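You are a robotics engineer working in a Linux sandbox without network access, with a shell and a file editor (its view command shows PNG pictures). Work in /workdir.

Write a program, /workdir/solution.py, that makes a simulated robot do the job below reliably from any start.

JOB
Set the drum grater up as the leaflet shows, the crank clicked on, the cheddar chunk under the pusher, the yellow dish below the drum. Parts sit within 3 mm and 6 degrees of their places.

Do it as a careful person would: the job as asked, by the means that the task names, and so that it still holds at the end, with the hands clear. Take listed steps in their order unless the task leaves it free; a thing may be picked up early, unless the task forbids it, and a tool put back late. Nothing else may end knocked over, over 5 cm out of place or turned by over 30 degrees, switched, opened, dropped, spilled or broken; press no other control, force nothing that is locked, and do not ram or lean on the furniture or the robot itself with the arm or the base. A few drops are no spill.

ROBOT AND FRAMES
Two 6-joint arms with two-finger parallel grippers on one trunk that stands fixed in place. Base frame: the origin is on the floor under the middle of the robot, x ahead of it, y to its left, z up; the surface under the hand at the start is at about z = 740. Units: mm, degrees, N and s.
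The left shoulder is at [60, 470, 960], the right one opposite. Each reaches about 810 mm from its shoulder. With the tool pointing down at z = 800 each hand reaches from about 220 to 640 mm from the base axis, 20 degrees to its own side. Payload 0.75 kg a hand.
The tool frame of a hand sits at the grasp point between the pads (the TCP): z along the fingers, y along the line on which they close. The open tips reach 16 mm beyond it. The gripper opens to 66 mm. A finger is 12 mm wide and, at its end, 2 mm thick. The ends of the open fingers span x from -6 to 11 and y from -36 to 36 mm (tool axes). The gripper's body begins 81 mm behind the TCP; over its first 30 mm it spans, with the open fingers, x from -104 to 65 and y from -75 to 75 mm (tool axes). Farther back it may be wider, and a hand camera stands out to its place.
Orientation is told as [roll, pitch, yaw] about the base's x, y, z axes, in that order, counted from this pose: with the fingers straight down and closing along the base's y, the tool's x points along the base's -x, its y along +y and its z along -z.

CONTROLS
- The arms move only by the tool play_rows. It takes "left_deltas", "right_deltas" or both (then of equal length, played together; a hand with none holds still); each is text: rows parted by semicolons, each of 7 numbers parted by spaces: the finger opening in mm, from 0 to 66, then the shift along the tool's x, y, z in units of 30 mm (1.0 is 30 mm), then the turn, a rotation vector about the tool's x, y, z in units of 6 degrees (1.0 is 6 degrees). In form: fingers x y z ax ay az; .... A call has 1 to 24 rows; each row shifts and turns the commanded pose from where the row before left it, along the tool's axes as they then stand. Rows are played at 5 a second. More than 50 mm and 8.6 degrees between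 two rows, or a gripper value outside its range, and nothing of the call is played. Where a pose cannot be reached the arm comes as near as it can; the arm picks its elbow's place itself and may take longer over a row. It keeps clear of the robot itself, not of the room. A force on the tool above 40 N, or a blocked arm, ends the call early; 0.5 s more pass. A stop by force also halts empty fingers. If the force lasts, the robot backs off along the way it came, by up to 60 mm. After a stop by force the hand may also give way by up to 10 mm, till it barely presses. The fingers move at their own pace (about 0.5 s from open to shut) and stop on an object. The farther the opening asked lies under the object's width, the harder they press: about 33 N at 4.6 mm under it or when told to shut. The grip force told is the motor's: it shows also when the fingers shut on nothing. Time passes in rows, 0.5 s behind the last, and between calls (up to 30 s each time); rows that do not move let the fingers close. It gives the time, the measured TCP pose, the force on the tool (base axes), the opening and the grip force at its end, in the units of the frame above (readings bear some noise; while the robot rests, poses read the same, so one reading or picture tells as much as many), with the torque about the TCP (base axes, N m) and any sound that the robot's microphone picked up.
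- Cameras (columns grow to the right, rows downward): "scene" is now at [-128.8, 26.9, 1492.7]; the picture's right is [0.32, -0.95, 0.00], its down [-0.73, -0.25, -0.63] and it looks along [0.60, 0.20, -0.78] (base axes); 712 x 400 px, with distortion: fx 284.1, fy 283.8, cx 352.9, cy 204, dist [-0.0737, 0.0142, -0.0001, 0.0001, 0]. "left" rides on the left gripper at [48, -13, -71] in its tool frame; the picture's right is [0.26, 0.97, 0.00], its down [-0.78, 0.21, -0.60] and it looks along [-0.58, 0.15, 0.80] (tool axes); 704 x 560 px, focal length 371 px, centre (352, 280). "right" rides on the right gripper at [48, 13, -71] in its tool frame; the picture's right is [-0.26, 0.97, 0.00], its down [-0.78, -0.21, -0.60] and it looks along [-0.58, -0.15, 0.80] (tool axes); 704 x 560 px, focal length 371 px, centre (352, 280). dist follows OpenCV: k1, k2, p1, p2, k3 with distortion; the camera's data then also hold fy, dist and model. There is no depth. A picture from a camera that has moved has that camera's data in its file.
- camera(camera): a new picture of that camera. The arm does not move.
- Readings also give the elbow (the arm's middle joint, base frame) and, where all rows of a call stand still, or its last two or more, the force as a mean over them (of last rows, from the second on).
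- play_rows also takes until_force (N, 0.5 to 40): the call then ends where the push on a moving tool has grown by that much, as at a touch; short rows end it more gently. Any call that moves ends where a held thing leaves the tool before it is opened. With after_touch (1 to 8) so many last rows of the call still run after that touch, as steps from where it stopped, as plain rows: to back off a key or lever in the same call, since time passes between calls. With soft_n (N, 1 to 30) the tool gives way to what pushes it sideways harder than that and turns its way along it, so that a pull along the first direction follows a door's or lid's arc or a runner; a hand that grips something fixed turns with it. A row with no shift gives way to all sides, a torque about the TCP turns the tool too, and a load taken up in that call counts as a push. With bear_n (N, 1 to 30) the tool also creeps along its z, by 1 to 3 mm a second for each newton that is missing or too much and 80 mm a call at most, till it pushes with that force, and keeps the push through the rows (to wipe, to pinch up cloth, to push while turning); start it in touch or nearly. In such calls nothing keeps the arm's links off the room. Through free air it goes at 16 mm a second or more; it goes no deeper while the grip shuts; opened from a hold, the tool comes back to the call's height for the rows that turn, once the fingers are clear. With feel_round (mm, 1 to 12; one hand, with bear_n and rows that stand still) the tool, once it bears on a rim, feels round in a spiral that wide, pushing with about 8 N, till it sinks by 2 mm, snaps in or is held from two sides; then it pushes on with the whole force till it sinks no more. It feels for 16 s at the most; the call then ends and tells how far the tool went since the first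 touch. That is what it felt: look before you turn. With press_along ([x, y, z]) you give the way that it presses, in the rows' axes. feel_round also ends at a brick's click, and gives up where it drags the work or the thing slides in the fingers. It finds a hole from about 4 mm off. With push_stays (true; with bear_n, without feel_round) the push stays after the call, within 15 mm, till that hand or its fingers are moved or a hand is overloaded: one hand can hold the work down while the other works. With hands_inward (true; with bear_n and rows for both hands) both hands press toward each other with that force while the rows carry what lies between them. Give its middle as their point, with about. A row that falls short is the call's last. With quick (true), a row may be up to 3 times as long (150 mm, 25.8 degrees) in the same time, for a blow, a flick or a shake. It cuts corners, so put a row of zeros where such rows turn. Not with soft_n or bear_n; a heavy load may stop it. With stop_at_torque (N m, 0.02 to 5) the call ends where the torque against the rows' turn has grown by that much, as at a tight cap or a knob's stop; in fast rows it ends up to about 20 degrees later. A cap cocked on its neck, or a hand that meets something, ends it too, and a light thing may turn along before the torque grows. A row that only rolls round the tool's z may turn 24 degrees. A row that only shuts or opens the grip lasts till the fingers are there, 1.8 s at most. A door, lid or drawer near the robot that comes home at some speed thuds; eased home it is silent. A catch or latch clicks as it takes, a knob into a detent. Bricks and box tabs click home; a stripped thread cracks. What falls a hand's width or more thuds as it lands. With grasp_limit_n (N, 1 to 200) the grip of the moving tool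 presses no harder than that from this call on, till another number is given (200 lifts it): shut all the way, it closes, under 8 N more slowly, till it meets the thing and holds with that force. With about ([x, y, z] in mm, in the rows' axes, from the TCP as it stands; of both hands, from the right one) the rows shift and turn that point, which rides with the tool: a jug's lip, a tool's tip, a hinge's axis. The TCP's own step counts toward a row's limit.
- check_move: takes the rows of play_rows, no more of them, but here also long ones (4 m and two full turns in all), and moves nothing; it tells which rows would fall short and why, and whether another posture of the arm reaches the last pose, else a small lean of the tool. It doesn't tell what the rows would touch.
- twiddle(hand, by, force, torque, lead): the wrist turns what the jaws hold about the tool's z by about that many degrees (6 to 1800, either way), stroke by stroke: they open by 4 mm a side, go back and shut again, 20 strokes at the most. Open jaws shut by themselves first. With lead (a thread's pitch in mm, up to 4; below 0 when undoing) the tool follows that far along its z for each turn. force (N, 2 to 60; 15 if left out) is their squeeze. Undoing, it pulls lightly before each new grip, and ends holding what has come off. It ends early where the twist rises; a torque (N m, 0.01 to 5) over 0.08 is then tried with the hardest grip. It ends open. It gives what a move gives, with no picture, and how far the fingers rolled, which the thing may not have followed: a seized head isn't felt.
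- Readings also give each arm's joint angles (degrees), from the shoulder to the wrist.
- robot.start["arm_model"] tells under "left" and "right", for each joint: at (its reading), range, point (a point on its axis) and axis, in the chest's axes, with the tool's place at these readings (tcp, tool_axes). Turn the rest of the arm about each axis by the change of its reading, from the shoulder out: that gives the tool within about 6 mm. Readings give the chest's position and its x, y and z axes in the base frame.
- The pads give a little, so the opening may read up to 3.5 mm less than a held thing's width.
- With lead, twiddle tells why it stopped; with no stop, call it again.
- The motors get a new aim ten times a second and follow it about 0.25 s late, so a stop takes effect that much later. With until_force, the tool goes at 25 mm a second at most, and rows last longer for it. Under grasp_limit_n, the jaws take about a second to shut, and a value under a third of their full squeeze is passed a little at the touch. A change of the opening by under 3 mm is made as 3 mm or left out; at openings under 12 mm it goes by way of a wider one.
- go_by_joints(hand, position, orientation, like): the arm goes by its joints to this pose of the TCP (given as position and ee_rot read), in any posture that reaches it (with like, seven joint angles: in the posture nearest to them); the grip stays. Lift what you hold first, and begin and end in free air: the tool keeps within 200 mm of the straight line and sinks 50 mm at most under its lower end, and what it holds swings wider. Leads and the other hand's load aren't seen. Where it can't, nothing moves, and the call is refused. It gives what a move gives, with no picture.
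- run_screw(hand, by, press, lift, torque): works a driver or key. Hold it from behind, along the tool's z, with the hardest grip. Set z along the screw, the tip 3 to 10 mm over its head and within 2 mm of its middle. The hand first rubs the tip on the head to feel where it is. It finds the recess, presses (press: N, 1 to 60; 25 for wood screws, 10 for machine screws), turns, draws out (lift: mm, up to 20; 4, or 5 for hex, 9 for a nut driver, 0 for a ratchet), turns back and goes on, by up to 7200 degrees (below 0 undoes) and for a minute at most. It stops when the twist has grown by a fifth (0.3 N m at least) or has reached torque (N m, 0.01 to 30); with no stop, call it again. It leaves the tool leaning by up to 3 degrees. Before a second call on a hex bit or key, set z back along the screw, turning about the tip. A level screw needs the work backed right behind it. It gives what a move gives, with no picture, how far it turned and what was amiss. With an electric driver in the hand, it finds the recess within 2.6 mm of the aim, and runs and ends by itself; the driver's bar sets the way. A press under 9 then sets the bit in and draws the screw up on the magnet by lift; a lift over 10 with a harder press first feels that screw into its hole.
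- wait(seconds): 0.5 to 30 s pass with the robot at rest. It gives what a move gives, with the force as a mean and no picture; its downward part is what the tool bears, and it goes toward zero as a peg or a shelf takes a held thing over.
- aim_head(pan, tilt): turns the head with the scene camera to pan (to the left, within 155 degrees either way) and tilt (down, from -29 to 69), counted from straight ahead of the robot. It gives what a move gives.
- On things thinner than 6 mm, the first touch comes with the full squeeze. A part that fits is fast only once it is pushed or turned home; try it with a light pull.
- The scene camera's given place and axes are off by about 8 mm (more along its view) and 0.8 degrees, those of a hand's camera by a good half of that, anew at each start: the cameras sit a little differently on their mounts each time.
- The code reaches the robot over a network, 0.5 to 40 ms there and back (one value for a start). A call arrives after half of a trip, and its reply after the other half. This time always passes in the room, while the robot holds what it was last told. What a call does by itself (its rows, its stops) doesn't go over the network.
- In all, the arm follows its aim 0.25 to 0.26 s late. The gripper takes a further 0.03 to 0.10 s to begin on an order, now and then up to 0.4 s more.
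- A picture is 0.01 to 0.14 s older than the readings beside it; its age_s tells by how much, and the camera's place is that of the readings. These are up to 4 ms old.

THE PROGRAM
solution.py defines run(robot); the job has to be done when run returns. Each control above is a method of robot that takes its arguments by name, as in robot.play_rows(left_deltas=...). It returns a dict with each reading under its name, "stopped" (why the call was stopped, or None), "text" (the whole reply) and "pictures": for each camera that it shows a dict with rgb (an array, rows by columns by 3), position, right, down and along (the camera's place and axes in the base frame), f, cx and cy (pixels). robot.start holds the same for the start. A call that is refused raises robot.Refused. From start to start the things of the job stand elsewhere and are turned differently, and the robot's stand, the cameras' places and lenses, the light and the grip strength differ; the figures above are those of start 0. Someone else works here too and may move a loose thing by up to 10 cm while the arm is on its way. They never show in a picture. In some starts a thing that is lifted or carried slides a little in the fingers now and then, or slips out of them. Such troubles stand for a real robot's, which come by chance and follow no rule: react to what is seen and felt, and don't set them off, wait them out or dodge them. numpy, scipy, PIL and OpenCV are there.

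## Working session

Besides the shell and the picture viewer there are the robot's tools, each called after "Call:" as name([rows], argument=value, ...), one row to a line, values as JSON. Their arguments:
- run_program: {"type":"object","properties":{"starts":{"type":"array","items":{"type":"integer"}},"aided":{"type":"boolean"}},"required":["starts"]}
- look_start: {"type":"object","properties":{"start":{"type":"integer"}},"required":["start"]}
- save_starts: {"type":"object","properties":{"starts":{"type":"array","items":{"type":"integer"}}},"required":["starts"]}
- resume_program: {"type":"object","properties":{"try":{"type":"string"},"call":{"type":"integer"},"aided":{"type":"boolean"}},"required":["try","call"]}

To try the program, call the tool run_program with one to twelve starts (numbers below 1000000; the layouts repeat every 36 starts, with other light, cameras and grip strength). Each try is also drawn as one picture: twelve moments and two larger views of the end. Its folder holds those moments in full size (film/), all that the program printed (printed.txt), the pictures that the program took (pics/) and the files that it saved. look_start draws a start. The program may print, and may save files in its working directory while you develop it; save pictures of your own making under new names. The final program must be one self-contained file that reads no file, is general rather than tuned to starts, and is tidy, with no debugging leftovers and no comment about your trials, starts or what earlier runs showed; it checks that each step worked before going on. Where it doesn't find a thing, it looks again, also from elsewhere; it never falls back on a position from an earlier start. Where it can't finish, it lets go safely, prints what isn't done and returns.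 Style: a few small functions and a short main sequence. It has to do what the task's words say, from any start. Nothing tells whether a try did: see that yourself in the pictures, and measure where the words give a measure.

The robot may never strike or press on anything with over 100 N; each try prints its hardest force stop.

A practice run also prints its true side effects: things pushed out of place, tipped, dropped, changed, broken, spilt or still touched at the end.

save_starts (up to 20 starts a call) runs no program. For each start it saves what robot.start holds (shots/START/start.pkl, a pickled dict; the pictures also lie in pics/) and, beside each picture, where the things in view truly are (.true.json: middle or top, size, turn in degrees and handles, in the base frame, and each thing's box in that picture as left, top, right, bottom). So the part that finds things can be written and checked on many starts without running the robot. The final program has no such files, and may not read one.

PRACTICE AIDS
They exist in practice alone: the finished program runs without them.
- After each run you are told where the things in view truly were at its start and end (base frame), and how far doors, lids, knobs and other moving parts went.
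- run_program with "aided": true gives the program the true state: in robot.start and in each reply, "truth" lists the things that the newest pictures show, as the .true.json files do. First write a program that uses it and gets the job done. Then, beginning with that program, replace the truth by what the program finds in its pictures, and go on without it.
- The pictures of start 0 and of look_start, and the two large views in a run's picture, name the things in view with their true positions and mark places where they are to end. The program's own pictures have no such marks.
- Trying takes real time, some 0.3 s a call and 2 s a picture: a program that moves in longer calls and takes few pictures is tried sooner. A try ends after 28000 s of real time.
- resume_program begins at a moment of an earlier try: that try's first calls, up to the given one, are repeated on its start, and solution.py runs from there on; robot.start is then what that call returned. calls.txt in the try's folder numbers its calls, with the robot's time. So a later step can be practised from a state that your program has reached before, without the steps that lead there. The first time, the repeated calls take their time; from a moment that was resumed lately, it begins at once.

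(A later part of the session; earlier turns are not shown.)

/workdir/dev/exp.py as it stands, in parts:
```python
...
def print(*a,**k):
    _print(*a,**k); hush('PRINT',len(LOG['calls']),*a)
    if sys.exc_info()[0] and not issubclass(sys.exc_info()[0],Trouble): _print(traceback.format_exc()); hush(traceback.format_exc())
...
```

```bash
cd /workdir && cat src/i_*.py src/j_*.py src/l_*.py; cat dev/peek.py
```

```text
# ------------------------------------------------------------------------------------------------------------------ rig

FRICTION = np.array([0.3, 0.15, 0.42, 0.05, 0.08, 0.22])
LOAD_FRICTION = np.array([0, 0.48, 0, 0, 0, 0])
COMPLIANCE = np.array([0.45, 0.22, 0.25, 1.1, 0.46, 1.5]) / 1000
PARK = {side: np.array([-15 * sign, -5, 95, 0, 85, 0]) for side, sign in SIDES.items()}


class Arm:
    """Writes postures as rows whose commands lead each joint by its load and its friction."""

    def __init__(self, q):
        self.opening = OPEN
        self.rest_at(q)

    def rest_at(self, q):
        self.goal, self.lead, self.aim = q, np.zeros(6), forward(borne(q))

    def row(self, q, relax=False, load=0):
        """The row that leads to a posture, in which the joints are to bear some more torque."""
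        self.lead = np.zeros(6) if relax else np.clip(self.lead + (q - self.goal) / 0.1, -1, 1)
        friction = FRICTION + LOAD_FRICTION * np.abs(borne(q) - q)
        step = log6(inv(self.aim) @ forward(borne(q) + friction * self.lead + COMPLIANCE * load))
        step /= max(norm(step[:3]) / 48, norm(step[3:]) / 8.3, 1)
        self.goal, self.aim = q, self.aim @ se3(step)
        return " ".join(f"{value:.5f}" for value in (self.opening, *step / [30, 30, 30, 6, 6, 6]))


class Rig:
    """The robot's controls, kept in step with the world."""

    def __init__(self, robot):
        self.robot, self.world, self.grasps, self.last_pinch, self.clicked = robot, World(), {}, [], False
        self.read(robot.start)
        self.arms = {side: Arm(self.world.joints[side]) for side in SIDES}

    def read(self, reply):
        joints = {}
        for side in SIDES:
            roll, pitch, yaw = reply[f"{side}_ee_rot"]
            tool = shift(*reply[f"{side}_position"]) @ turn(z=yaw) @ turn(y=pitch) @ turn(x=roll) @ turn(y=180)
            joints[side] = inverse(inv(SHOULDERS[side]) @ tool)
        self.world.set_arms(joints, {side: reply[f"{side}_finger_gap"] for side in SIDES})
        self.reply = reply
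        self.clicked |= "snap" in reply["text"] or "click" in reply["text"]

    def held(self, name):
        """The grasp by which a part is held, or None."""
        return self.grasps.get(self.world.frames[name].parent)

    def picture(self, camera, shot=None):
        shot = shot or self.robot.camera(camera=camera)["pictures"][camera]
        if camera == "scene":
            self.world.frames["scene camera"].rest = axes(shot["right"], shot["down"], shot["along"], shot["position"])
        self.newest = Picture(f"{camera} camera", shot, self.world.joints, self.world.gaps)
        return self.newest

    def play(self, rows, **options):
        """Plays rows for one or both arms."""
        for first in range(0, len(next(iter(rows.values()))), 24):
            texts = {f"{side}_deltas": ";".join(lines[first:first + 24]) for side, lines in rows.items()}
            try:
                self.read(self.robot.play_rows(**texts, **options))
                fault = self.reply["stopped"] or ("out of reach" in self.reply["text"] and "a pose is out of reach")
            except self.robot.Refused as refusal:
                fault = refusal
            if fault:
                for side in rows:
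                    self.arms[side].rest_at(self.world.joints[side])
                raise Trouble(fault)

    def follow(self, side, path, free=True):
        """Goes along the postures and stops; in free air, what the arm then falls short is made up by the next move."""
        arm = self.arms[side]
        self.play({side: [arm.row(q) for q in (*path, path[-1], path[-1])] + [arm.row(path[-1], relax=True)]})
        if free:
            arm.rest_at(self.world.joints[side])

    def travel(self, side, goal):
        gap = self.world.gaps[side] if self.world.held_by(side) else max(self.world.gaps[side], self.arms[side].opening)
        self.follow(side, spaced(route(self.world, side, goal, gap)))

    def line(self, side, tool, step):
        """Postures on the straight way from where an arm is told to be to a tool pose."""
        start = self.world.tool_at(side, self.arms[side].goal)
        distance, angle = apart(start, tool)
        count = int(max(distance, 3 * angle) / step) + 1
        path = self.world.joints_for(side, between(start, tool, np.arange(1, count + 1) / count))
        if joint_room(path).min() < min(-3, joint_room(self.arms[side].goal) - 1):
            raise Trouble(f"the {side} arm cannot reach")
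        return path

    def slide(self, side, tool, step=10, free=True):
        self.follow(side, self.line(side, tool, step), free)

    def settle(self, side, tool, within=0.7, tries=5):
        """Slides to a tool pose and corrects till the readings are that near."""
        for _ in range(tries):
            distance, angle = apart(self.world.pose(side), tool)
            if max(distance, angle) < within:
                return
            self.slide(side, tool)

    def grip(self, side, opening, **options):
        arm = self.arms[side]
        arm.opening = opening
        self.play({side: [arm.row(arm.goal) for _ in range(2)]}, **options)


# --------------------------------------------------------------------------------------------------------------- survey

OVERVIEWS = {"left": [[-46, -22, 129, 13, 65, 29], [-42, 25, 75, 2, 36, 124], [7, -4, 111, -34, 47, -148]],
             "right": [[32, 0, 94, 0, 88, -54], [53, 34, 56, -15, 51, -140], [2, 0, 120, 69, 48, 95]]}


def park(rig, *sides):
    for side in sorted(sides, key=lambda side: -rig.world.pose(side)[1, 3] * SIDES[side]):
        if np.abs(rig.world.joints[side] - PARK[side]).max() > 5:
            rig.travel(side, PARK[side])


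def clear_posture(world, side, q, scatter):
    """A posture well clear of everything, as near to q as may be after scattering it by so many degrees."""
    spreads = np.linspace(scatter, scatter + 10, 200)[:, None] * [1, 0.7, 0.7, 2, 1.3, 4]
    options = q + spreads * RANDOM.standard_normal(spreads.shape)
    room = Obstacles(world, (), other(side)).clearance(world.balls(side, options, OPEN), BALL_ROOM)
    return options[np.argmax(np.minimum(room, 20) * (joint_room(options) > 8))]


def overview(rig, scatter):
    """Pictures of the whole table from the head and from above with both hands."""
    park(rig, *SIDES)
    rig.read(rig.robot.aim_head(pan=4 + RANDOM.uniform(-scatter, scatter), tilt=50))
    pictures = [rig.picture("scene")]
    for side, postures in OVERVIEWS.items():
        rig.arms[side].opening = OPEN
        for q in postures:
            rig.travel(side, clear_posture(rig.world, side, q, scatter))
            pictures.append(rig.picture(side))
        park(rig, side)
    return pictures


def survey(rig):
    """Finds all parts, looking again from other places for those that it misses."""
    for scatter in (0, 6, 9):
        missing = Survey(rig.world, overview(rig, scatter), 20 + 5 * scatter).find_parts()
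        if not missing:
            return
    raise Trouble(f"cannot find the {' and the '.join(missing)}")


# ----------------------------------------------------------------------------------------------------------------- site

FOOTPRINT = SHAPES["base"].corners[SHAPES["base"].corners[:, 2] == 0]
FEET = grid([-70, 70], [-30, 30], 0)


def shaft_side(base):
    """The hand on whose side the drum's shaft will stand out."""
    return "left" if base[1, 0] > 0 else "right"


def ghosts_before(name, base):
    """The parts that the grater consists of when it is this part's turn."""
    stack = list(stack_on(base).items())
    return stack[:[part for part, _ in stack].index(name)]


def site_cost(world, base):
    """How hard the hardest of the steps that are left would be with the base at this pose."""
    stack, worst, shaft = stack_on(base), 0, list(SIDES).index(shaft_side(base))
    for name in world.undone:
        grasps, entry = grasps_of(name), stack[SEATS[name].host][:3, :3] @ SEATS[name].entry
        obstacles = Obstacles(world, world.parts, ghosts=ghosts_before(name, base))
        costs = grasp_costs(world, obstacles, grasps[grasps.seats], stack[name][None], entry).min((1, 2))
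        worst = max(worst, {"crank": costs[shaft], "drum": costs[1 - shaft]}.get(name, costs.min()))
    return worst


def choose_way(world):
    """Poses that lead the base by a short way to a site where both hands work well; just its own if that will do."""
    now = world.pose("base")
    if site_cost(world, now) < 2.5:
        return now[None]
    yaw, shares = np.degrees(np.arctan2(now[1, 0], now[0, 0])), np.linspace(0, 1, 9)
    fixtures, ways = cKDTree(world.fixtures), []
    parts = {name: cKDTree(world.points(name, 200)[:, :2]) for name in world.loose}
    edge = MIDDLE[0] - world.margins[top_cells(MIDDLE)]
    for x, y, heading in grid(np.arange(edge + 175, 541, 25), [-40, -10, 20, 50], [-105, -90, -75, 75, 90, 105]):
        step = (shift(x, y) @ turn(z=heading) @ shift(-40) - now)[:2, 3]
        swing = (heading - yaw + 180) % 360 - 180
        for power in (1, 2.5):
            way = shift(*np.outer(step, 1 - (1 - shares) ** power)) @ now @ turn(z=swing * shares ** power)
            feet = placed(way, FOOTPRINT)
            room = np.minimum(fixtures.query(feet)[0], world.margins[top_cells(feet)]).min(1)
            if room.min() >= min(20, room[0] - 1):
                met = sum(tree.query(feet[..., :2])[0].min() < 25 for tree in parts.values())
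                ways.append((norm(step) / 100 + abs(swing) / 60 + met + abs(abs(heading) - 90) / 40, way))
    tried = []
    for _, way in sorted(ways, key=lambda entry: entry[0])[:24]:
        tried.append((site_cost(world, way[-1]), way))
        if tried[-1][0] < 1.8:
            break
    return min(tried, key=lambda entry: entry[0], default=(0, now[None]))[1]


def in_the_way(world, name, way):
    """Whether a part lies where the base passes or the grater grows, or will be hard to reach behind that."""
    ghosts = ghosts_before(name, way[-1])
    passing = ghosts[1:] + [("base", pose) for pose in way]
    swept = np.concatenate([placed(pose, SHAPES[part].surface[0][:1500]) for part, pose in passing])
    if len(way) > 1 and cKDTree(swept).query(world.points(name, 300))[0].min() < 20:
        return True
    now, later = (first_grasps(world, name, obstacles, None)[1].min()
                  for obstacles in (Obstacles(world, [name]), Obstacles(world, world.parts, ghosts=ghosts)))
    return later > now + 1.5


def haul(rig, side, way):
    """Pulls the held base along the way, step by step and as hard as it turns out to need."""
    world, arm, effort, load = rig.world, rig.arms[side], 8, np.zeros(6)
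    way = np.concatenate([between(a, b, np.linspace(0, 1, 8)) for a, b in zip(way, way[1:])])
    hold = world.pose(side, "base")
    for _ in range(60):
        feet = placed(world.pose("base"), FEET)
        pulls = (placed(way, FEET) - feet) * [1, 1, 0]
        lags = norm(pulls, axis=2).mean(1)
        if lags[-1] < 7 or effort > 28:
            break
        ahead = np.flatnonzero(lags < lags.min() + 12)[-1]
        q, points = world.joints_for(side, way[ahead] @ hold), placed(world.pose("room", side), feet)
        need = effort * np.mean([torques(q, pull, point) for pull, point in zip(unit(pulls[ahead]), points)], 0)
        ramp = zip(np.linspace(arm.goal, q, 5)[1:], np.linspace(load, need, 5)[1:])
        rig.play({side: [arm.row(posture, load=share) for posture, share in ramp]})
        gained = ((placed(world.pose("base"), FEET) - feet) * unit(pulls[ahead])).sum(1).mean()
        effort, load = effort + np.clip(0.3 * (lags[ahead] - gained) - 1, -4, 2.5), need
    ramp = zip(np.linspace(arm.goal, world.joints[side], 5), np.linspace(load, 0, 5))
    rig.play({side: [arm.row(posture, True, share) for posture, share in ramp]})


def drag(rig, way):
    """Pinches the base, low down, by its socket or its ring and takes it as far along the way as one hold allows."""
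    world, stops = rig.world, np.arange(1, len(way))
    grasps, costs = first_grasps(world, "base", Obstacles(world, ["base"]), None)
    ways = way[np.minimum(np.arange(len(way)), stops[:, None])]
    move = plan_guide(world, "base", grasps[np.isfinite(costs).any(0)], ways, -1.5 * stops)
    park(rig, other(move.side))
    grasp = replace(move.grasp, pose=shift(z=-3.5) @ move.grasp.pose)
    pinch(rig, "base", move.side, grasp)
    world.take("base", move.side, grasp)
    haul(rig, move.side, way[:stops[move.index] + 1])
    release_base(rig, move.side)
    watch(rig, move.side, world.points("base", 100), "base")


def release_base(rig, side):
    rig.follow(side, [rig.world.joints[side]])
    rig.world.attach("base", "room")
    rig.world.loosen("base", [8, 8, 4, 4, 4, 15])
    rig.world.stand("base")
    withdraw(rig, side)


def make_room(rig, ghosts, names):
    """Sets aside the first of these parts that a hand can take; gives its name."""
    for name in names:
        try:
            set_aside(rig, name, ghosts)
            return name
        except Stuck as stuck:
            if rig.grasps:
                raise Trouble(stuck) from stuck
    raise Stuck("cannot make room")


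def neighbours(world, places, but=()):
    """The loose parts near some places, the nearest first."""
    distances = {name: cdist(world.points(name, 50), places).min() for name in world.loose if name not in but}
    return [name for name in sorted(distances, key=distances.get) if distances[name] < 170]


def prepare(rig):
    """Brings the base to a good site, and the parts that would be in the way or out of reach to better places."""
    world, way, moved = rig.world, choose_way(rig.world), []
    for _ in range(20):
        ghosts = [*stack_on(way[-1]).items(), *(("base", pose) for pose in way)]
        blockers = [name for name in world.loose if name not in moved and in_the_way(world, name, way)]
        if not blockers and len(way) == 1:
            return
        try:
            if blockers:
                moved.append(make_room(rig, ghosts, blockers))
            else:
                drag(rig, way)
                way, moved = choose_way(world), []
        except Stuck:
            places = [world.points(name, 50).mean(0) for name in blockers or ["base"]]
            moved.append(make_room(rig, ghosts, neighbours(world, places, moved + blockers)))
    raise Trouble("cannot bring the base to a good site")


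def run(robot):
    s=robot.start; print({k:s[k] for k in ('t','left_position','left_finger_gap','right_position','right_ee_rot','right_finger_gap','stopped') if k in s})
    for c in ('right','left'):
        r=robot.camera(camera=c); print([(t['name'],t['centre'],t.get('yaw'),t.get('tilt'),t.get('size')) for t in r.get('truth') or [] if 'housing' in t['name'] or 'chedd' in t['name']])
```

```bash
cd /workdir && for r in 042 043 044; do cat runs/${r}_start169/printed.txt | cut -c1-400; done; python3 - <<'E'
from PIL import Image
import glob
fs=sorted(glob.glob('runs/04[234]_start169/pics/*.png'))
print(fs)
W=Image.new('RGB',(704*2,560*3))
for i,f in enumerate(fs):
    W.paste(Image.open(f),((i%2)*704,(i//2)*560))
W.save('v/a.png')
E
sed -n 330,400p runs/038_start169/calls.txt | cut -c1-120
```

```text
{'t': 780.1, 'left_position': [526.1, -21.4, 947.1], 'left_finger_gap': 29.7, 'right_position': [427.0, -33.5, 957.3], 'right_ee_rot': [-66.1, -21.4, 90.0], 'right_finger_gap': 65.8, 'stopped': None}
[('grater housing', [511.0, -33.0, 861.0], -86.0, 2, [80.0, 67.0, 101.0]), ('cheddar chunk', [511.0, -29.0, 921.0], -87.0, 57, [38.0, 30.0, 42.0])]
[('grater housing', [511.0, -33.0, 861.0], -86.0, 2, [80.0, 67.0, 101.0]), ('cheddar chunk', [511.0, -29.0, 921.0], -87.0, 57, [38.0, 30.0, 42.0])]
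{'t': 858.9, 'left_position': [531.7, -16.3, 947.6], 'left_finger_gap': 29.7, 'right_position': [484.4, -71.5, 977.8], 'right_ee_rot': [27.0, 21.6, -83.0], 'right_finger_gap': 65.8, 'stopped': None}
[('grater housing', [511.0, -41.0, 862.0], -86.0, 4, [80.0, 67.0, 101.0]), ('cheddar chunk', [511.0, -42.0, 921.0], 94.0, 114, [38.0, 30.0, 42.0])]
[('grater housing', [511.0, -41.0, 862.0], -86.0, 4, [80.0, 67.0, 101.0]), ('cheddar chunk', [511.0, -42.0, 921.0], 94.0, 114, [38.0, 30.0, 42.0])]
{'t': 862.1, 'left_position': [529.5, 38.3, 939.4], 'left_finger_gap': 45.8, 'right_position': [484.3, -71.4, 977.9], 'right_ee_rot': [27.0, 21.6, -83.0], 'right_finger_gap': 65.8, 'stopped': None}
[('grater housing', [512.0, -37.0, 861.0], -86.0, 0, [80.0, 67.0, 101.0]), ('cheddar chunk', [511.0, -35.0, 920.0], 94.0, 120, [38.0, 30.0, 42.0])]
[('grater housing', [512.0, -37.0, 861.0], -86.0, 0, [80.0, 67.0, 101.0]), ('cheddar chunk', [511.0, -35.0, 920.0], 94.0, 120, [38.0, 30.0, 42.0])]
['runs/042_start169/pics/391_right.png', 'runs/042_start169/pics/392_left.png', 'runs/043_start169/pics/428_right.png', 'runs/043_start169/pics/429_left.png', 'runs/044_start169/pics/432_right.png', 'runs/044_start169/pics/433_left.png']
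330 744.2 s play_rows
331 746.3 s play_rows
332 746.3 s camera
333 751.9 s play_rows
334 753.6 s play_rows
335 753.6 s camera
336 755.3 s play_rows
337 760.7 s play_rows
338 760.7 s camera
339 760.9 s camera
340 762.8 s play_rows
341 764.1 s play_rows
342 766.0 s play_rows
343 767.9 s play_rows
344 773.0 s play_rows
345 775.0 s play_rows
346 780.1 s play_rows
347 780.1 s camera
348 785.6 s play_rows
349 788.1 s play_rows
350 788.2 s camera
351 788.3 s camera
352 790.1 s play_rows
353 791.4 s play_rows
354 792.7 s play_rows
355 794.1 s play_rows
356 796.0 s play_rows
357 797.9 s play_rows
358 800.0 s play_rows
359 805.1 s play_rows
360 807.0 s play_rows
361 812.2 s play_rows
362 817.3 s play_rows
363 817.3 s camera
364 820.4 s play_rows
365 821.7 s play_rows
366 824.2 s play_rows
367 824.2 s camera
368 830.1 s play_rows
369 835.2 s play_rows
370 835.2 s camera
371 835.5 s camera
372 838.3 s play_rows
373 839.6 s play_rows
374 840.9 s play_rows
375 842.9 s play_rows
376 844.8 s play_rows
377 846.7 s play_rows
378 851.8 s play_rows
379 853.7 s play_rows
380 858.9 s play_rows
381 858.9 s camera
382 859.8 s play_rows
383 862.1 s play_rows
384 862.1 s camera
385 862.5 s camera
386 866.5 s play_rows
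387 866.5 s camera
388 872.4 s play_rows
389 875.1 s play_rows
390 875.1 s camera
391 877.7 s play_rows
392 877.7 s camera
393 883.3 s play_rows
394 888.7 s play_rows
395 891.0 s play_rows
396 892.1 s aim_head
397 892.1 s camera
398 896.0 s play_rows
399 896.0 s camera
400 900.9 s play_rows
```

View /workdir/v/a.png

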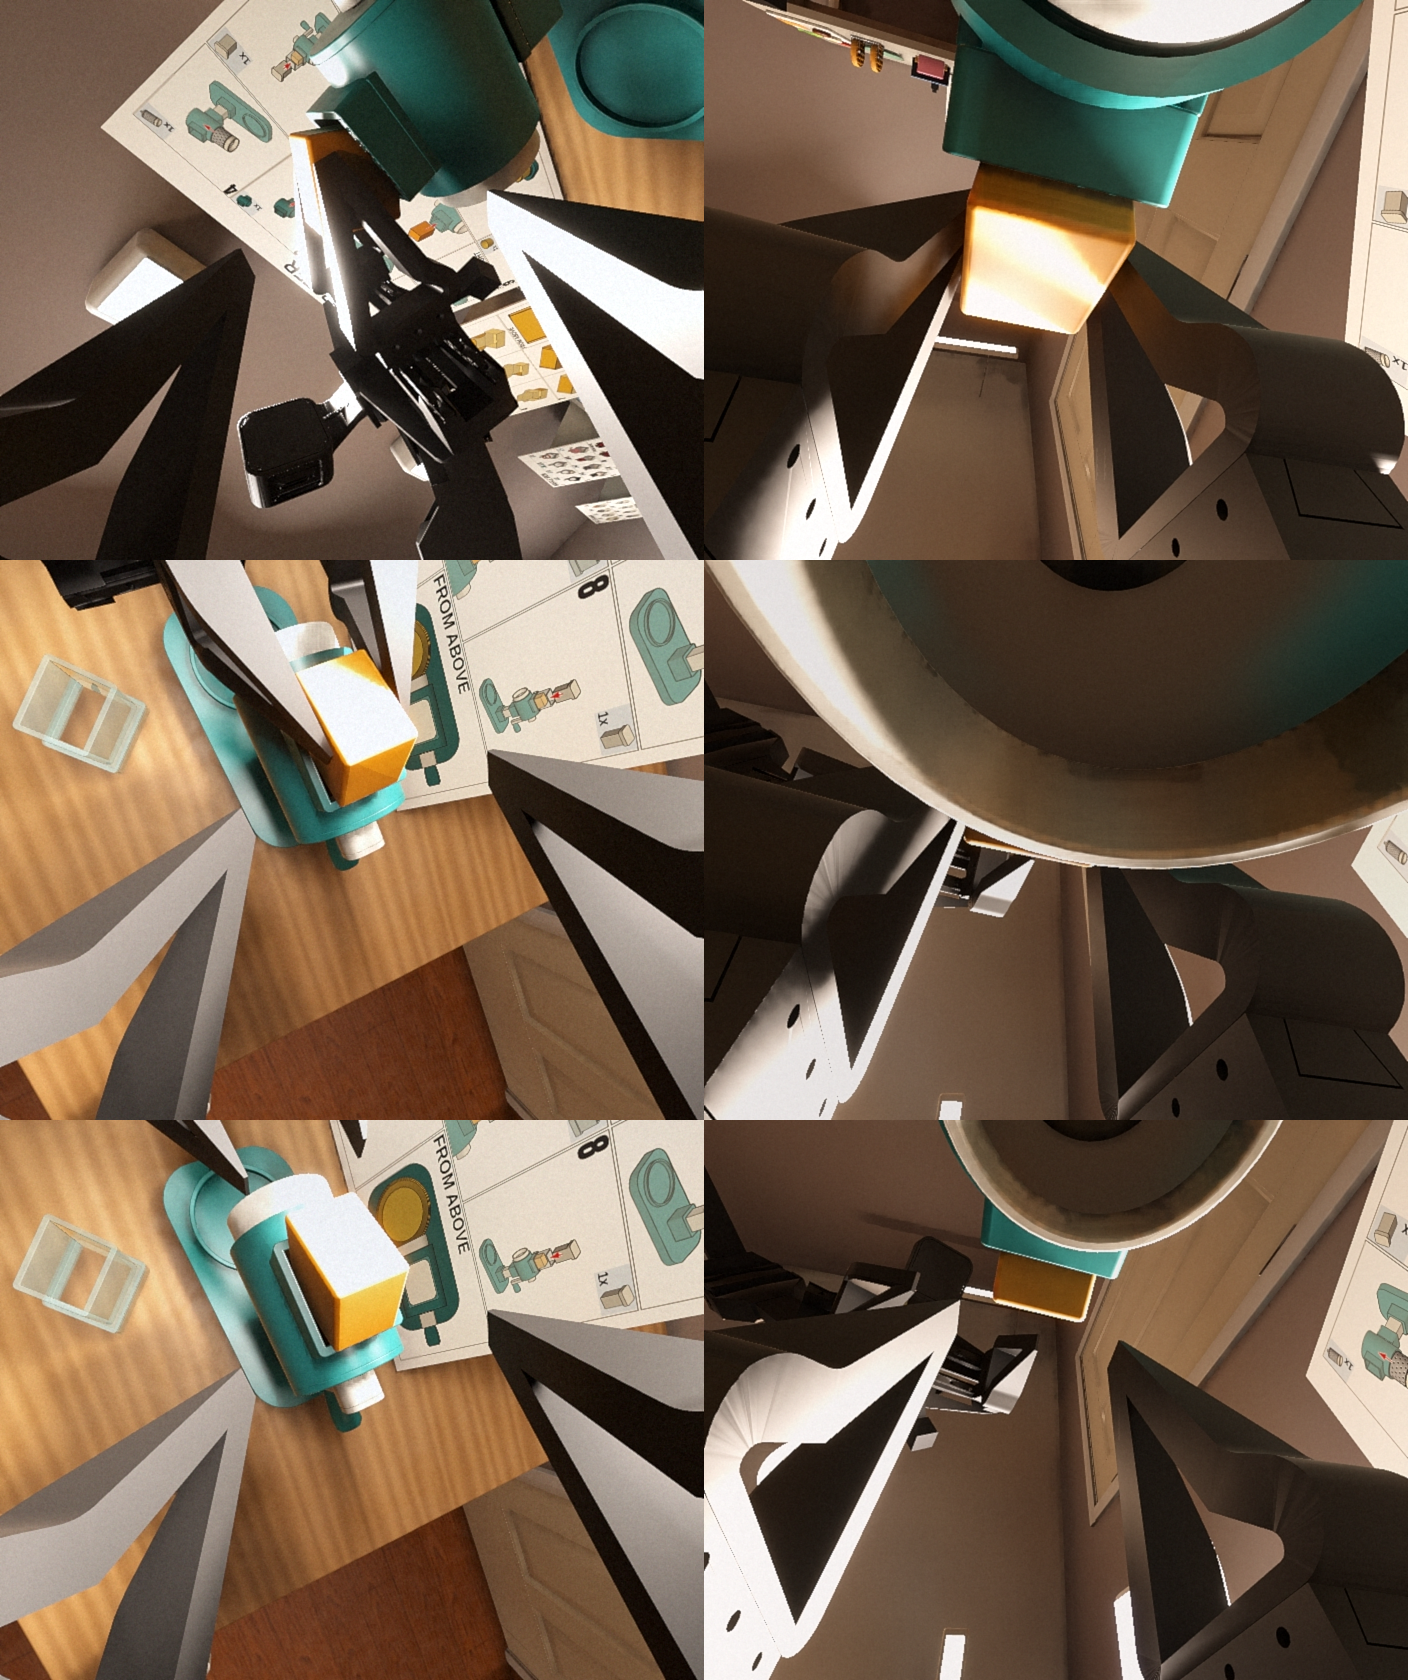

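```bash
cd /workdir && sed -n 290,332p runs/038_start169/calls.txt | cut -c1-120 | tr '\n' ';'; python3 - <<'E'
import json,glob
from collections import Counter
c=Counter()
for f in sorted(glob.glob('shots/*/pics/*scene*.true.json')+glob.glob('shots/*/*scene*.true.json')):
    d=json.load(open(f))
    things=d if isinstance(d,list) else d.get('things',d)
    for t in things:
        if 'chedd' in t['name']:
            c[(t.get('tilt'),round(t['centre'][2]))]+=1
print(c)
E
cat src/g_*.py
```

```text
290 652.6 s play_rows;291 653.9 s play_rows;292 655.8 s play_rows;293 657.8 s play_rows;294 663.0 s play_rows;295 664.9 s play_rows;296 664.9 s camera;297 668.5 s play_rows;298 669.7 s play_rows;299 672.0 s play_rows;300 673.1 s play_rows;301 675.4 s play_rows;302 680.8 s play_rows;303 681.5 s play_rows;304 684.5 s play_rows;305 684.5 s camera;306 692.8 s play_rows;307 694.4 s play_rows;308 699.1 s play_rows;309 699.1 s camera;310 701.2 s play_rows;311 701.2 s camera;312 702.8 s play_rows;313 704.2 s play_rows;314 705.5 s play_rows;315 707.0 s play_rows;316 708.7 s play_rows;317 711.0 s play_rows;318 712.1 s play_rows;319 714.5 s play_rows;320 719.0 s play_rows;321 724.4 s play_rows;322 724.4 s camera;323 732.1 s play_rows;324 737.3 s play_rows;325 737.3 s camera;326 739.3 s play_rows;327 739.4 s camera;328 740.9 s play_rows;329 742.2 s play_rows;330 744.2 s play_rows;331 746.3 s play_rows;332 746.3 s camera;Counter({(0, 761): 36})
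# -------------------------------------------------------------------------------------------------------------- finding

COLOURS = {  # mean and spread of a picture's tones, counted from those of the table
    "wood": ((-0.05, -0.02, 0), (0.3, 0.14, 0.03)), "any": ((-0.5, -0.1, -0.05), (0.8, 0.6, 0.25)),
    "teal": ((-0.3, -1.05, 0.25), (0.5, 0.35, 0.13)), "yellow": ((-0.15, 0.45, 0.27), (0.4, 0.25, 0.1)),
    "orange": ((-0.25, 0.6, 0.17), (0.5, 0.35, 0.1)), "white": ((0.15, -0.45, -0.055), (0.4, 0.25, 0.03)),
    "steel": ((-0.3, -0.13, -0.04), (0.3, 0.2, 0.035)), "clear": ((-0.3, -0.33, 0), (0.3, 0.17, 0.035))}
SIGHTS = (turn(z=137.508 * np.arange(200)) @ turn(y=np.degrees(np.arccos(np.linspace(-0.995, 0.995, 200)))))
CELL = 6
TOP_X, TOP_Y = np.arange(200, 860, CELL), np.arange(-420, 620, CELL)
TOP = grid(TOP_X, TOP_Y, TABLE)
IN_REACH = (TOP[:, 0] < 770) & (np.hypot(TOP[:, 0] - 60, np.abs(TOP[:, 1]) - 470) < 790)
FOUND = 0.5
SEARCH_ORDER = "base", "housing", "dish", "drum", "cheddar", "pusher", "column", "crank", "chute"


@cache
def aspects(name):
    """For each line of sight to a part: points on its edges, their directions, points on its faces, their colours."""
    shape, found = SHAPES[name], []
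    surface, faces = (values[:250] for values in shape.surface)
    colours = np.array([list(COLOURS).index(colour) for colour in shape.colours[faces]])
    for view in inv(shift(*shape.centre) @ SIGHTS @ shift(z=-300 - 3 * shape.radius)):
        points, directions = outline(shape, view, 120)
        edges = np.linspace(0, len(points) - 1, 44).astype(int)
        spots = np.resize(np.flatnonzero(~behind_faces(placed(view, surface), placed(view, shape.faces))), 20)
        found.append((points[edges], directions[edges], surface[spots], colours[spots]))
    return [np.array(values) for values in zip(*found)]


@cache
def tumbles_of(name):
    """Grounded poses with every side of a part up, in one of which it lies if it has fallen against something."""
    poses = []
    for pose in inv(SIGHTS):
        if all((SYMMETRIES[name][:, :3, :3] @ pose[2, :3] @ known[2, :3]).max() < 0.98 for known in poses):
            poses.append(grounded(name, pose))
    return np.array(poses)


def turned(name, rest):
    """A part's rest at all the turns about the vertical in which it looks different."""
    period = 360 / (rest[2, :3] @ SYMMETRIES[name][:, :3, :3] @ rest[2, :3] > 0.99).sum()
    count = round(period / min(700 / SHAPES[name].radius, 15))
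    return turn(z=np.arange(count) * period / count) @ rest


def top_cells(points):
    """Which of the places on the table's top lie under the points."""
    cells = np.clip(np.rint((points - TOP[0])[..., :2] / CELL), 0, [len(TOP_X) - 1, len(TOP_Y) - 1])
    return cells.astype(int) @ [len(TOP_Y), 1]


def pooled(results):
    """Weighted mean of the values from several views, drawn toward zero where few of them count."""
    return sum(values * weights for values, weights in results) / (sum(weights for _, weights in results) + 0.5)


def spread_out(points, costs, count, spacing):
    """The cheapest points that keep some distance from each other."""
    chosen = []
    while len(chosen) < count and np.isfinite(costs).any():
        chosen.append(points[np.argmin(costs)])
        costs = np.where(norm(points - chosen[-1], axis=1) < spacing, np.inf, costs)
    return np.reshape(chosen, (-1, 3))


def table_edge(wood, inward):
    """How far each place lies inside the straight edge, facing about this way, that best parts wood from the rest."""
    depths = turn(z=inward + np.arange(-6, 6.1, 0.5))[:, :3, 0] @ TOP.T
    order = np.argsort(-depths)
    angle, rank = np.unravel_index(wood[order].cumsum(1).argmax(), order.shape)
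    return depths[angle] - depths[angle, order[angle, rank]]


def past_robot(world, picture):
    """Which pixels show neither the fingers nor an arm."""
    free, eye = np.ones(picture.rgb.shape[:2], np.uint8), inv(world.pose(picture.camera))
    for side in SIDES:
        if picture.camera.startswith(side):
            for face in placed(world.pose(side, picture.camera), fingers(world.gaps[side], 2.5).faces):
                cv2.fillConvexPoly(free, picture.project(face).astype(np.int32), 0)
            continue
        for ball, radius in zip(placed(eye, world.balls(side)), BALL_RADII + 8):
            if ball[2] > 2 * radius:
                cv2.circle(free, picture.project(ball).astype(int).tolist(), int(radius * picture.f / ball[2]), 0, -1)
    return free


def tints_of(tones):
    """For each colour, how likely each pixel is to have that rather than the table's or any other."""
    odds = []
    for mean, spread in np.float32(list(COLOURS.values())):
        odds.append(np.exp(-0.5 * cv2.transform(np.square((tones - mean) / spread), np.ones((1, 3)))) / spread.prod())
    odds = np.array([3 * odds[0], *odds[1:]])
    return odds / (odds[0] + odds[1] + odds * (np.arange(len(odds)) > 1)[:, None, None] + 1e-9)


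class View:
    """A picture of the table, with how well each pixel suits each colour and where the robot hides the table."""

    def __init__(self, world, picture):
        self.picture = picture
        self.open = self.clear = past_robot(world, picture)[None]
        middle = placed(inv(world.pose(picture.camera)), grid(np.arange(340, 640, 10), np.arange(-170, 360, 10), TABLE))
        wood = picture.read(picture.tones[None], 0, picture.project(middle[self.shows(middle)]))
        self.tints = tints_of(picture.tones - np.median(wood if len(wood) > 20 else picture.tones.reshape(-1, 3), 0))

    def mask(self, things):
        """From now on, leaves out the pixels that show these things, which are given with their poses in the camera."""
        self.clear = self.open.copy()
        for name, view in things:
            corners = placed(view, SHAPES[name].corners)
            if corners[:, 2].min() > 20:
                hull = cv2.convexHull(self.picture.project(corners).astype(np.int32))
                cv2.fillConvexPoly(self.clear[0], hull, 0)
                cv2.polylines(self.clear[0], [hull], True, 0, 9)

    def shows(self, points):
        """Which points, given in the camera's frame, fall on pixels that show neither the robot nor masked things."""
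        return self.picture.covers(points) & (self.picture.read(self.clear, 0, self.picture.project(points)) > 0)

    def blobs(self, name, points):
        """How much more the pixels at some points suit a part's colours than those round them."""
        tints = self.tints[[list(COLOURS).index(colour) for colour in set(SHAPES[name].colours)]].max(0)
        size = int(0.8 * SHAPES[name].radius * self.picture.f / np.median(points[:, 2]).clip(300))
        contrast = cv2.blur(tints, (size, size)) - cv2.blur(tints, (4 * size, 4 * size))
        return self.picture.read(contrast[None], 0, self.picture.project(points))

    def likeness(self, name, views, nudges):
        """How well a thing's edges and colours match at each pose with each nudge, and the share of it that shows."""
        picture, centres = self.picture, placed(views, SHAPES[name].centre[None])
        sights = (np.einsum("nab,na->nb", views[:, :3, :3], centres[:, 0]) @ SIGHTS[:, :3, 2].T).argmax(1)
        points, directions, spots, colours = (values[sights] for values in aspects(name))
        steps = picture.project(centres + nudges) - picture.project(centres)

        def matches(maps, layers, seen):
            shown = self.shows(seen)
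            values = maps.take(picture.index(layers, picture.project(seen))[:, None]
                               + np.rint(steps).clip(-99, 99).astype(int) @ [[1], [picture.size[0]]], mode="clip")
            return (values @ shown[..., None])[..., 0] / (shown.sum(1, keepdims=True) + 1), shown.mean(1, keepdims=True)

        edges, share = matches(picture.edge_maps[1], edge_layers(picture.edge_pixels(views, points, directions)[1]),
                               placed(views, points))
        return edges + 0.5 * matches(self.tints, colours, placed(views, spots))[0], share


class Survey:
    """Pictures of the table from several places, and the search for things in them."""

    def __init__(self, world, pictures, spots):
        self.world, self.spots, self.leaflets = world, spots, np.zeros((0, 4, 4))
        self.views = [View(world, picture) for picture in world.replay(pictures)]

    def eyes(self, count=None, but=()):
        """The first views, with the leaflets and all but some parts masked, each with the room's pose in its camera."""
        world, eyes = self.world, []
        things = [(name, world.pose(name)) for name in world.parts if name not in but]
        things += [("leaflet", pose) for pose in self.leaflets]
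        for picture, view in zip(world.replay([view.picture for view in self.views[:count]]), self.views):
            eyes.append((view, inv(world.pose(picture.camera))))
            view.mask([(name, eyes[-1][1] @ pose) for name, pose in things])
        return eyes

    def vacant(self, points, margin=5):
        """Which points lie neither under a leaflet nor behind it."""
        across, behind, _ = placed(inv(self.leaflets), points).T
        return ((np.abs(across) > 210 + margin) | (behind < -margin)).all(-1)

    def track(self, world, name, count=None):
        """Fits a part to the first views and gives the mean quality, which is drawn down if few of them show it."""
        fits = [world.track(name, picture) for picture in world.replay([view.picture for view in self.views[:count]])]
        fits = [fit for fit in fits if fit is not None]
        return (sum(fits) + 0.15) / (len(fits) + 0.5)

    def places(self, name, eyes, height, count, room):
        """Places on the table, with so much room round them, where a part's colours stand out at this height."""
        centres, taken = TOP + [0, 0, height], Obstacles(self.world, self.world.borne_by(name))
        hints = pooled([(view.blobs(name, seen := placed(eye, centres)), view.shows(seen)) for view, eye in eyes])
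        return spread_out(TOP, -hints * IN_REACH * self.vacant(TOP) * (taken.distance(centres) > room), count, 22)

    def guesses(self, name, eyes, propped):
        """Batches of poses that are worth a trial."""
        if name == "leaflet":
            feet = grid(np.arange(580, 820, 35), np.arange(-250, 900, 35), TABLE)
            return [shift(*feet[self.vacant(feet, 150)].T) @ turn(z=angle) for angle in np.arange(-130, -50, 2.5)]
        centre = SHAPES[name].centre[None]
        if propped:
            places = self.places(name, eyes, placed(tumbles_of(name), centre)[..., 2].mean() + 5, 8, 0)
            return [(shift(*places.T)[:, None] @ turned(name, rest)).reshape(-1, 4, 4) for rest in tumbles_of(name)]
        return [shift(*place) @ turned(name, rest) for rest in rests_of(name)
                for place in self.places(name, eyes, placed(rest, centre)[0, 2], self.spots, 12)]

    def candidates(self, name, eyes, propped):
        """A few unlike poses in which a thing matches the views best."""
        shape, poses, scores, best = SHAPES[name], [], [], []
        nudges = grid(*[np.arange(-12, 13, 6)] * 2, [2, 15]) if propped else grid(*[np.arange(-15, 16, 5)] * 2, 0)
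        for batch in self.guesses(name, eyes, propped):
            merit = pooled([view.likeness(name, eye @ batch, nudges @ eye[:3, :3].T) for view, eye in eyes])
            poses.append(shift(*nudges[merit.argmax(1)].T) @ batch)
            scores.append(merit.max(1))
        poses, scores = np.concatenate(poses), np.concatenate(scores)
        least, probes = 0.8 * scores.max(), shape.centre + 0.5 * shape.radius * np.eye(3)
        while len(best) < (16 if propped else 6) and scores.max() > least:
            best.append(poses[scores.argmax()])
            for twin in placed(best[-1] @ SYMMETRIES[name], probes):
                scores[norm(placed(poses, probes) - twin, axis=2).max(1) < 8 + 0.2 * shape.radius] = 0
        return best

    def polish(self, name, eyes, pose, sigma):
        """The pose, within sigma of the given one, whose edges all views together show best."""
        middle, sights = shift(*placed(pose, SHAPES[name].centre[None])[0]), []
        for view, eye in eyes:
            points, directions = outline(SHAPES[name], eye @ pose, 90)
            if (shown := view.shows(placed(eye @ pose, points))).any():
                sights.append((view.picture, eye @ middle, points[shown], directions[shown], shown.mean()))

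        def score(steps, wide):
            poses = steps @ inv(middle) @ pose
            return pooled([(picture.edge_support(at @ poses, points, directions, wide).mean(1), share)
                           for picture, at, points, directions, share in sights])

        return middle @ se3(search_twist(score, np.diag(np.square(sigma)), 600)) @ inv(middle) @ pose

    def locate(self, name, searched=None, checked=None, propped=False):
        """The quality of a thing's best fit and a copy of the world with it; so many views are searched and checked."""
        eyes = self.eyes(searched, self.world.borne_by(name) + ["base", "dish"] * propped)
        sigma, fits = np.array([5, 5, 5, 8, 8, 8] if propped else [4, 4, 0.5, 0.5, 0.5, 7]), [(0, None)]
        for pose in self.candidates(name, eyes, propped):
            for share in () if searched else (1, 0.5):
                pose = self.polish(name, eyes, pose, share * sigma)
            trial = deepcopy(self.world)
            trial.add_part(name, pose, [1] * 6)
            trial.loosen(name, [15, 15, 1, 1, 1, 5] if searched else 0.5 * sigma, trial.middle(name))
            trial.stand(name, 4)
            fits.append((self.track(trial, name, checked), trial))
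        return max(fits, key=lambda fit: fit[0])

    def find_leaflets(self):
        self.leaflets = self.leaflets[:0]
        for _ in range(2):
            quality, found = self.locate("leaflet", 1, 1)
            if quality < FOUND:
                return
            self.leaflets = np.r_[self.leaflets, [found.pose("leaflet")]]

    def map_table(self):
        """Notes how far each place is from the table's edge, and what stands on the table besides the parts."""
        world, heights = self.world, np.array([0, 7, 15, 23, 31])
        cells = TOP + np.outer(heights, [0, 0, 1])[:, None]
        shown = bare = 0
        for view, eye in self.eyes():
            picture, seen = view.picture, placed(eye, cells)
            counts = view.shows(seen)
            shown, bare = shown + counts, bare + (counts & (picture.read(view.tints, 0, picture.project(seen)) > 0.4))
        wood, (x, y, _) = bare[0] - 0.75 * shown[0], TOP.T
        world.margins = np.minimum(table_edge(wood * ((x < 360) & (np.abs(y - 80) < 230)), 0),
                                   table_edge(wood * ((y < -100) & (np.abs(x - 470) < 180)), 90))
        clutter = cells[1:][(shown[1:] >= 3) & (bare[1:] == 0) & (world.margins > 20)]
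        world.fixtures = np.concatenate([clutter, *placed(self.leaflets, SHAPES["leaflet"].surface[0][::2])])

    def confirm(self, name):
        """How well a part fits where it was; from a good fit the world learns."""
        trial = deepcopy(self.world)
        if trial.frames[name].parent == "room":
            trial.set_down(name, within=4)
        elif name == "crank":
            trial.read_turn(name, [view.picture for view in self.views])
        elif not trial.sits(name):
            trial.doubt(name)
        quality = self.track(trial, name)
        if quality > FOUND:
            self.world.adopt(trial)
        return quality

    def search(self, name, least, propped):
        """Takes a part to be where it fits best, if that fit is good enough; gives its quality, or else zero."""
        quality, found = self.locate(name, None if self.world.parts else 1, propped=propped)
        if quality > least + 0.1 * propped:
            self.world.adopt(found)
            return quality
        return 0

    def find_parts(self):
        """Confirms the known parts and searches for the others; gives those that are nowhere to be seen."""
        world, doubts = self.world, {}
        self.find_leaflets()
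        for name in SEARCH_ORDER:
            quality = self.confirm(name) if name in world.parts else 0
            if quality > FOUND:
                continue
            if name in world.parts and world.frames[name].parent != "room":
                self.search(name, max(FOUND + 0.1, quality + 0.25), False)
            elif quality := self.search(name, FOUND, False):
                doubts[name] = quality
            elif name == "base":
                return [name]
            else:
                world.forget(name)
                doubts[name] = FOUND - 0.05
        for name, quality in doubts.items():
            if quality < 0.62 and name != "base":
                self.search(name, quality, True)
        self.find_leaflets()
        self.map_table()
        return [name for name in SEARCH_ORDER if name not in world.parts]
```

Call:
resume_program(try="038_start169", call=339, aided=true)

```text
start 169: the program ran to its end; ended at 761 s after 2 calls; force stops 0; side effects: gr cheddar is still touched; picture: runs/045_start169/film.png
truly, at the start (base frame, mm): grater base middle [508.0, 3.0, 760.0], turned -86.0 degrees; grater column middle [291.0, -154.0, 777.0], turned 67.0 degrees; grater housing middle [518.0, 204.0, 790.0], turned -10.0 degrees; shredding drum middle [302.0, -81.0, 795.0], turned 159.0 degrees; cheddar chunk middle [286.0, 51.0, 761.0], turned -7.0 degrees; feed chute middle [387.0, 38.0, 770.0], turned 46.0 degrees; food pusher middle [341.0, -220.0, 773.0], turned 96.0 degrees; yellow dish middle [387.0, 228.0, 761.0], turned 92.0 degrees; grater crank middle [437.0, -195.0, 752.0], turned 92.0 degrees
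truly, at the end (base frame, mm): grater base middle [508.0, 3.0, 760.0], turned -86.0 degrees; grater housing middle [512.0, -37.0, 861.0], turned -86.0 degrees; shredding drum middle [512.0, -38.0, 865.0], turned -173.0 degrees; cheddar chunk middle [509.0, -34.0, 943.0], turned -76.0 degrees; feed chute middle [387.0, 38.0, 770.0], turned 46.0 degrees; food pusher middle [341.0, -220.0, 773.0], turned 96.0 degrees; yellow dish middle [387.0, 228.0, 761.0], turned 92.0 degrees; grater crank middle [517.0, -101.0, 831.0], turned 9.0 degrees; leaflet middle [698.0, 100.0, 873.0], turned -94.0 degrees
truly, parts that move: yellow mailer right inner wall turns from 90 (shut) to 0 (open) degrees: 0 at the start, 0 to 0 on the way, 0 at the end; yellow mailer right wall top turns from 90 (shut) to 0 (open) degrees: 0 at the start, 0 to 0 on the way, 0 at the end; yellow mailer right outer wall turns from 90 (shut) to 0 (open) degrees: -0 at the start, -0 to -0 on the way, -0 at the end; yellow mailer right back ear turns from 90 (shut) to 0 (open) degrees: 0 at the start, 0 to 0 on the way, 0 at the end; yellow mailer right front ear turns from 90 (shut) to 0 (open) degrees: -0 at the start, -0 to -0 on the way, -0 at the end; yellow mailer right lid wing turns from 90 (shut) to 0 (open) degrees: 0 at the start, 0 to 0 on the way, 0 at the end; yellow mailer front wall turns from 90 (shut) to 0 (open) degrees: 0 at the start, 0 to 0 on the way, 0 at the end
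{'t': 760.9, 'left_position': [522.8, -21.2, 975.3], 'left_finger_gap': 29.7, 'right_position': [426.4, -34.9, 953.6], 'right_ee_rot': [-65.9, -21.0, 89.9], 'right_finger_gap': 65.8, 'stopped': None}
[('grater housing', [512.0, -37.0, 861.0], -86.0, 0, [80.0, 67.0, 101.0]), ('cheddar chunk', [509.0, -34.0, 943.0], -76.0, 89, [38.0, 30.0, 42.0])]
[('grater housing', [512.0, -37.0, 861.0], -86.0, 0, [80.0, 67.0, 101.0]), ('cheddar chunk', [509.0, -34.0, 943.0], -76.0, 89, [38.0, 30.0, 42.0])]
```

Call:
resume_program(try="038_start169", call=331, aided=true)

```text
start 169: the program ran to its end; ended at 746 s after 2 calls; force stops 0; side effects: gr cheddar is still touched; picture: runs/046_start169/film.png
truly, at the start (base frame, mm): grater base middle [508.0, 3.0, 760.0], turned -86.0 degrees; grater column middle [291.0, -154.0, 777.0], turned 67.0 degrees; grater housing middle [518.0, 204.0, 790.0], turned -10.0 degrees; shredding drum middle [302.0, -81.0, 795.0], turned 159.0 degrees; cheddar chunk middle [286.0, 51.0, 761.0], turned -7.0 degrees; feed chute middle [387.0, 38.0, 770.0], turned 46.0 degrees; food pusher middle [341.0, -220.0, 773.0], turned 96.0 degrees; yellow dish middle [387.0, 228.0, 761.0], turned 92.0 degrees; grater crank middle [437.0, -195.0, 752.0], turned 92.0 degrees
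truly, at the end (base frame, mm): grater base middle [508.0, 3.0, 760.0], turned -86.0 degrees; grater column middle [511.0, -37.0, 793.0], turned -86.0 degrees; grater housing middle [512.0, -37.0, 861.0], turned -86.0 degrees; shredding drum middle [512.0, -38.0, 865.0], turned -173.0 degrees; cheddar chunk middle [285.0, 53.0, 803.0], turned -7.0 degrees; feed chute middle [387.0, 38.0, 770.0], turned 46.0 degrees; food pusher middle [341.0, -220.0, 773.0], turned 96.0 degrees; yellow dish middle [387.0, 228.0, 761.0], turned 92.0 degrees; grater crank middle [517.0, -101.0, 831.0], turned 9.0 degrees; cinnamon tin middle [435.0, 370.0, 748.0], turned 0.0 degrees; leaflet middle [698.0, 100.0, 873.0], turned -94.0 degrees; yellow mailer right inner wall middle [391.0, 477.0, 741.0], turned to 0.0 degrees (shut 90.0, open 0.0)
truly, parts that move: yellow mailer right inner wall turns from 90 (shut) to 0 (open) degrees: 0 at the start, 0 to 0 on the way, 0 at the end; yellow mailer right wall top turns from 90 (shut) to 0 (open) degrees: 0 at the start, 0 to 0 on the way, 0 at the end; yellow mailer right outer wall turns from 90 (shut) to 0 (open) degrees: -0 at the start, -0 to -0 on the way, -0 at the end; yellow mailer right back ear turns from 90 (shut) to 0 (open) degrees: 0 at the start, 0 to 0 on the way, 0 at the end; yellow mailer right front ear turns from 90 (shut) to 0 (open) degrees: -0 at the start, -0 to -0 on the way, -0 at the end; yellow mailer right lid wing turns from 90 (shut) to 0 (open) degrees: 0 at the start, 0 to 0 on the way, 0 at the end; yellow mailer front wall turns from 90 (shut) to 0 (open) degrees: 0 at the start, 0 to 0 on the way, 0 at the end
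{'t': 746.3, 'left_position': [305.0, 53.0, 810.8], 'left_finger_gap': 29.7, 'right_position': [400.6, -378.4, 1065.6], 'right_ee_rot': [0.1, -5.0, 15.0], 'right_finger_gap': 65.8, 'stopped': None}
[('grater housing', [512.0, -37.0, 861.0], -86.0, 0, [80.0, 67.0, 101.0]), ('cheddar chunk', [285.0, 53.0, 803.0], -7.0, 0, [38.0, 30.0, 42.0])]
[('grater housing', [512.0, -37.0, 861.0], -86.0, 0, [80.0, 67.0, 101.0]), ('cheddar chunk', [285.0, 53.0, 803.0], -7.0, 0, [38.0, 30.0, 42.0])]
```

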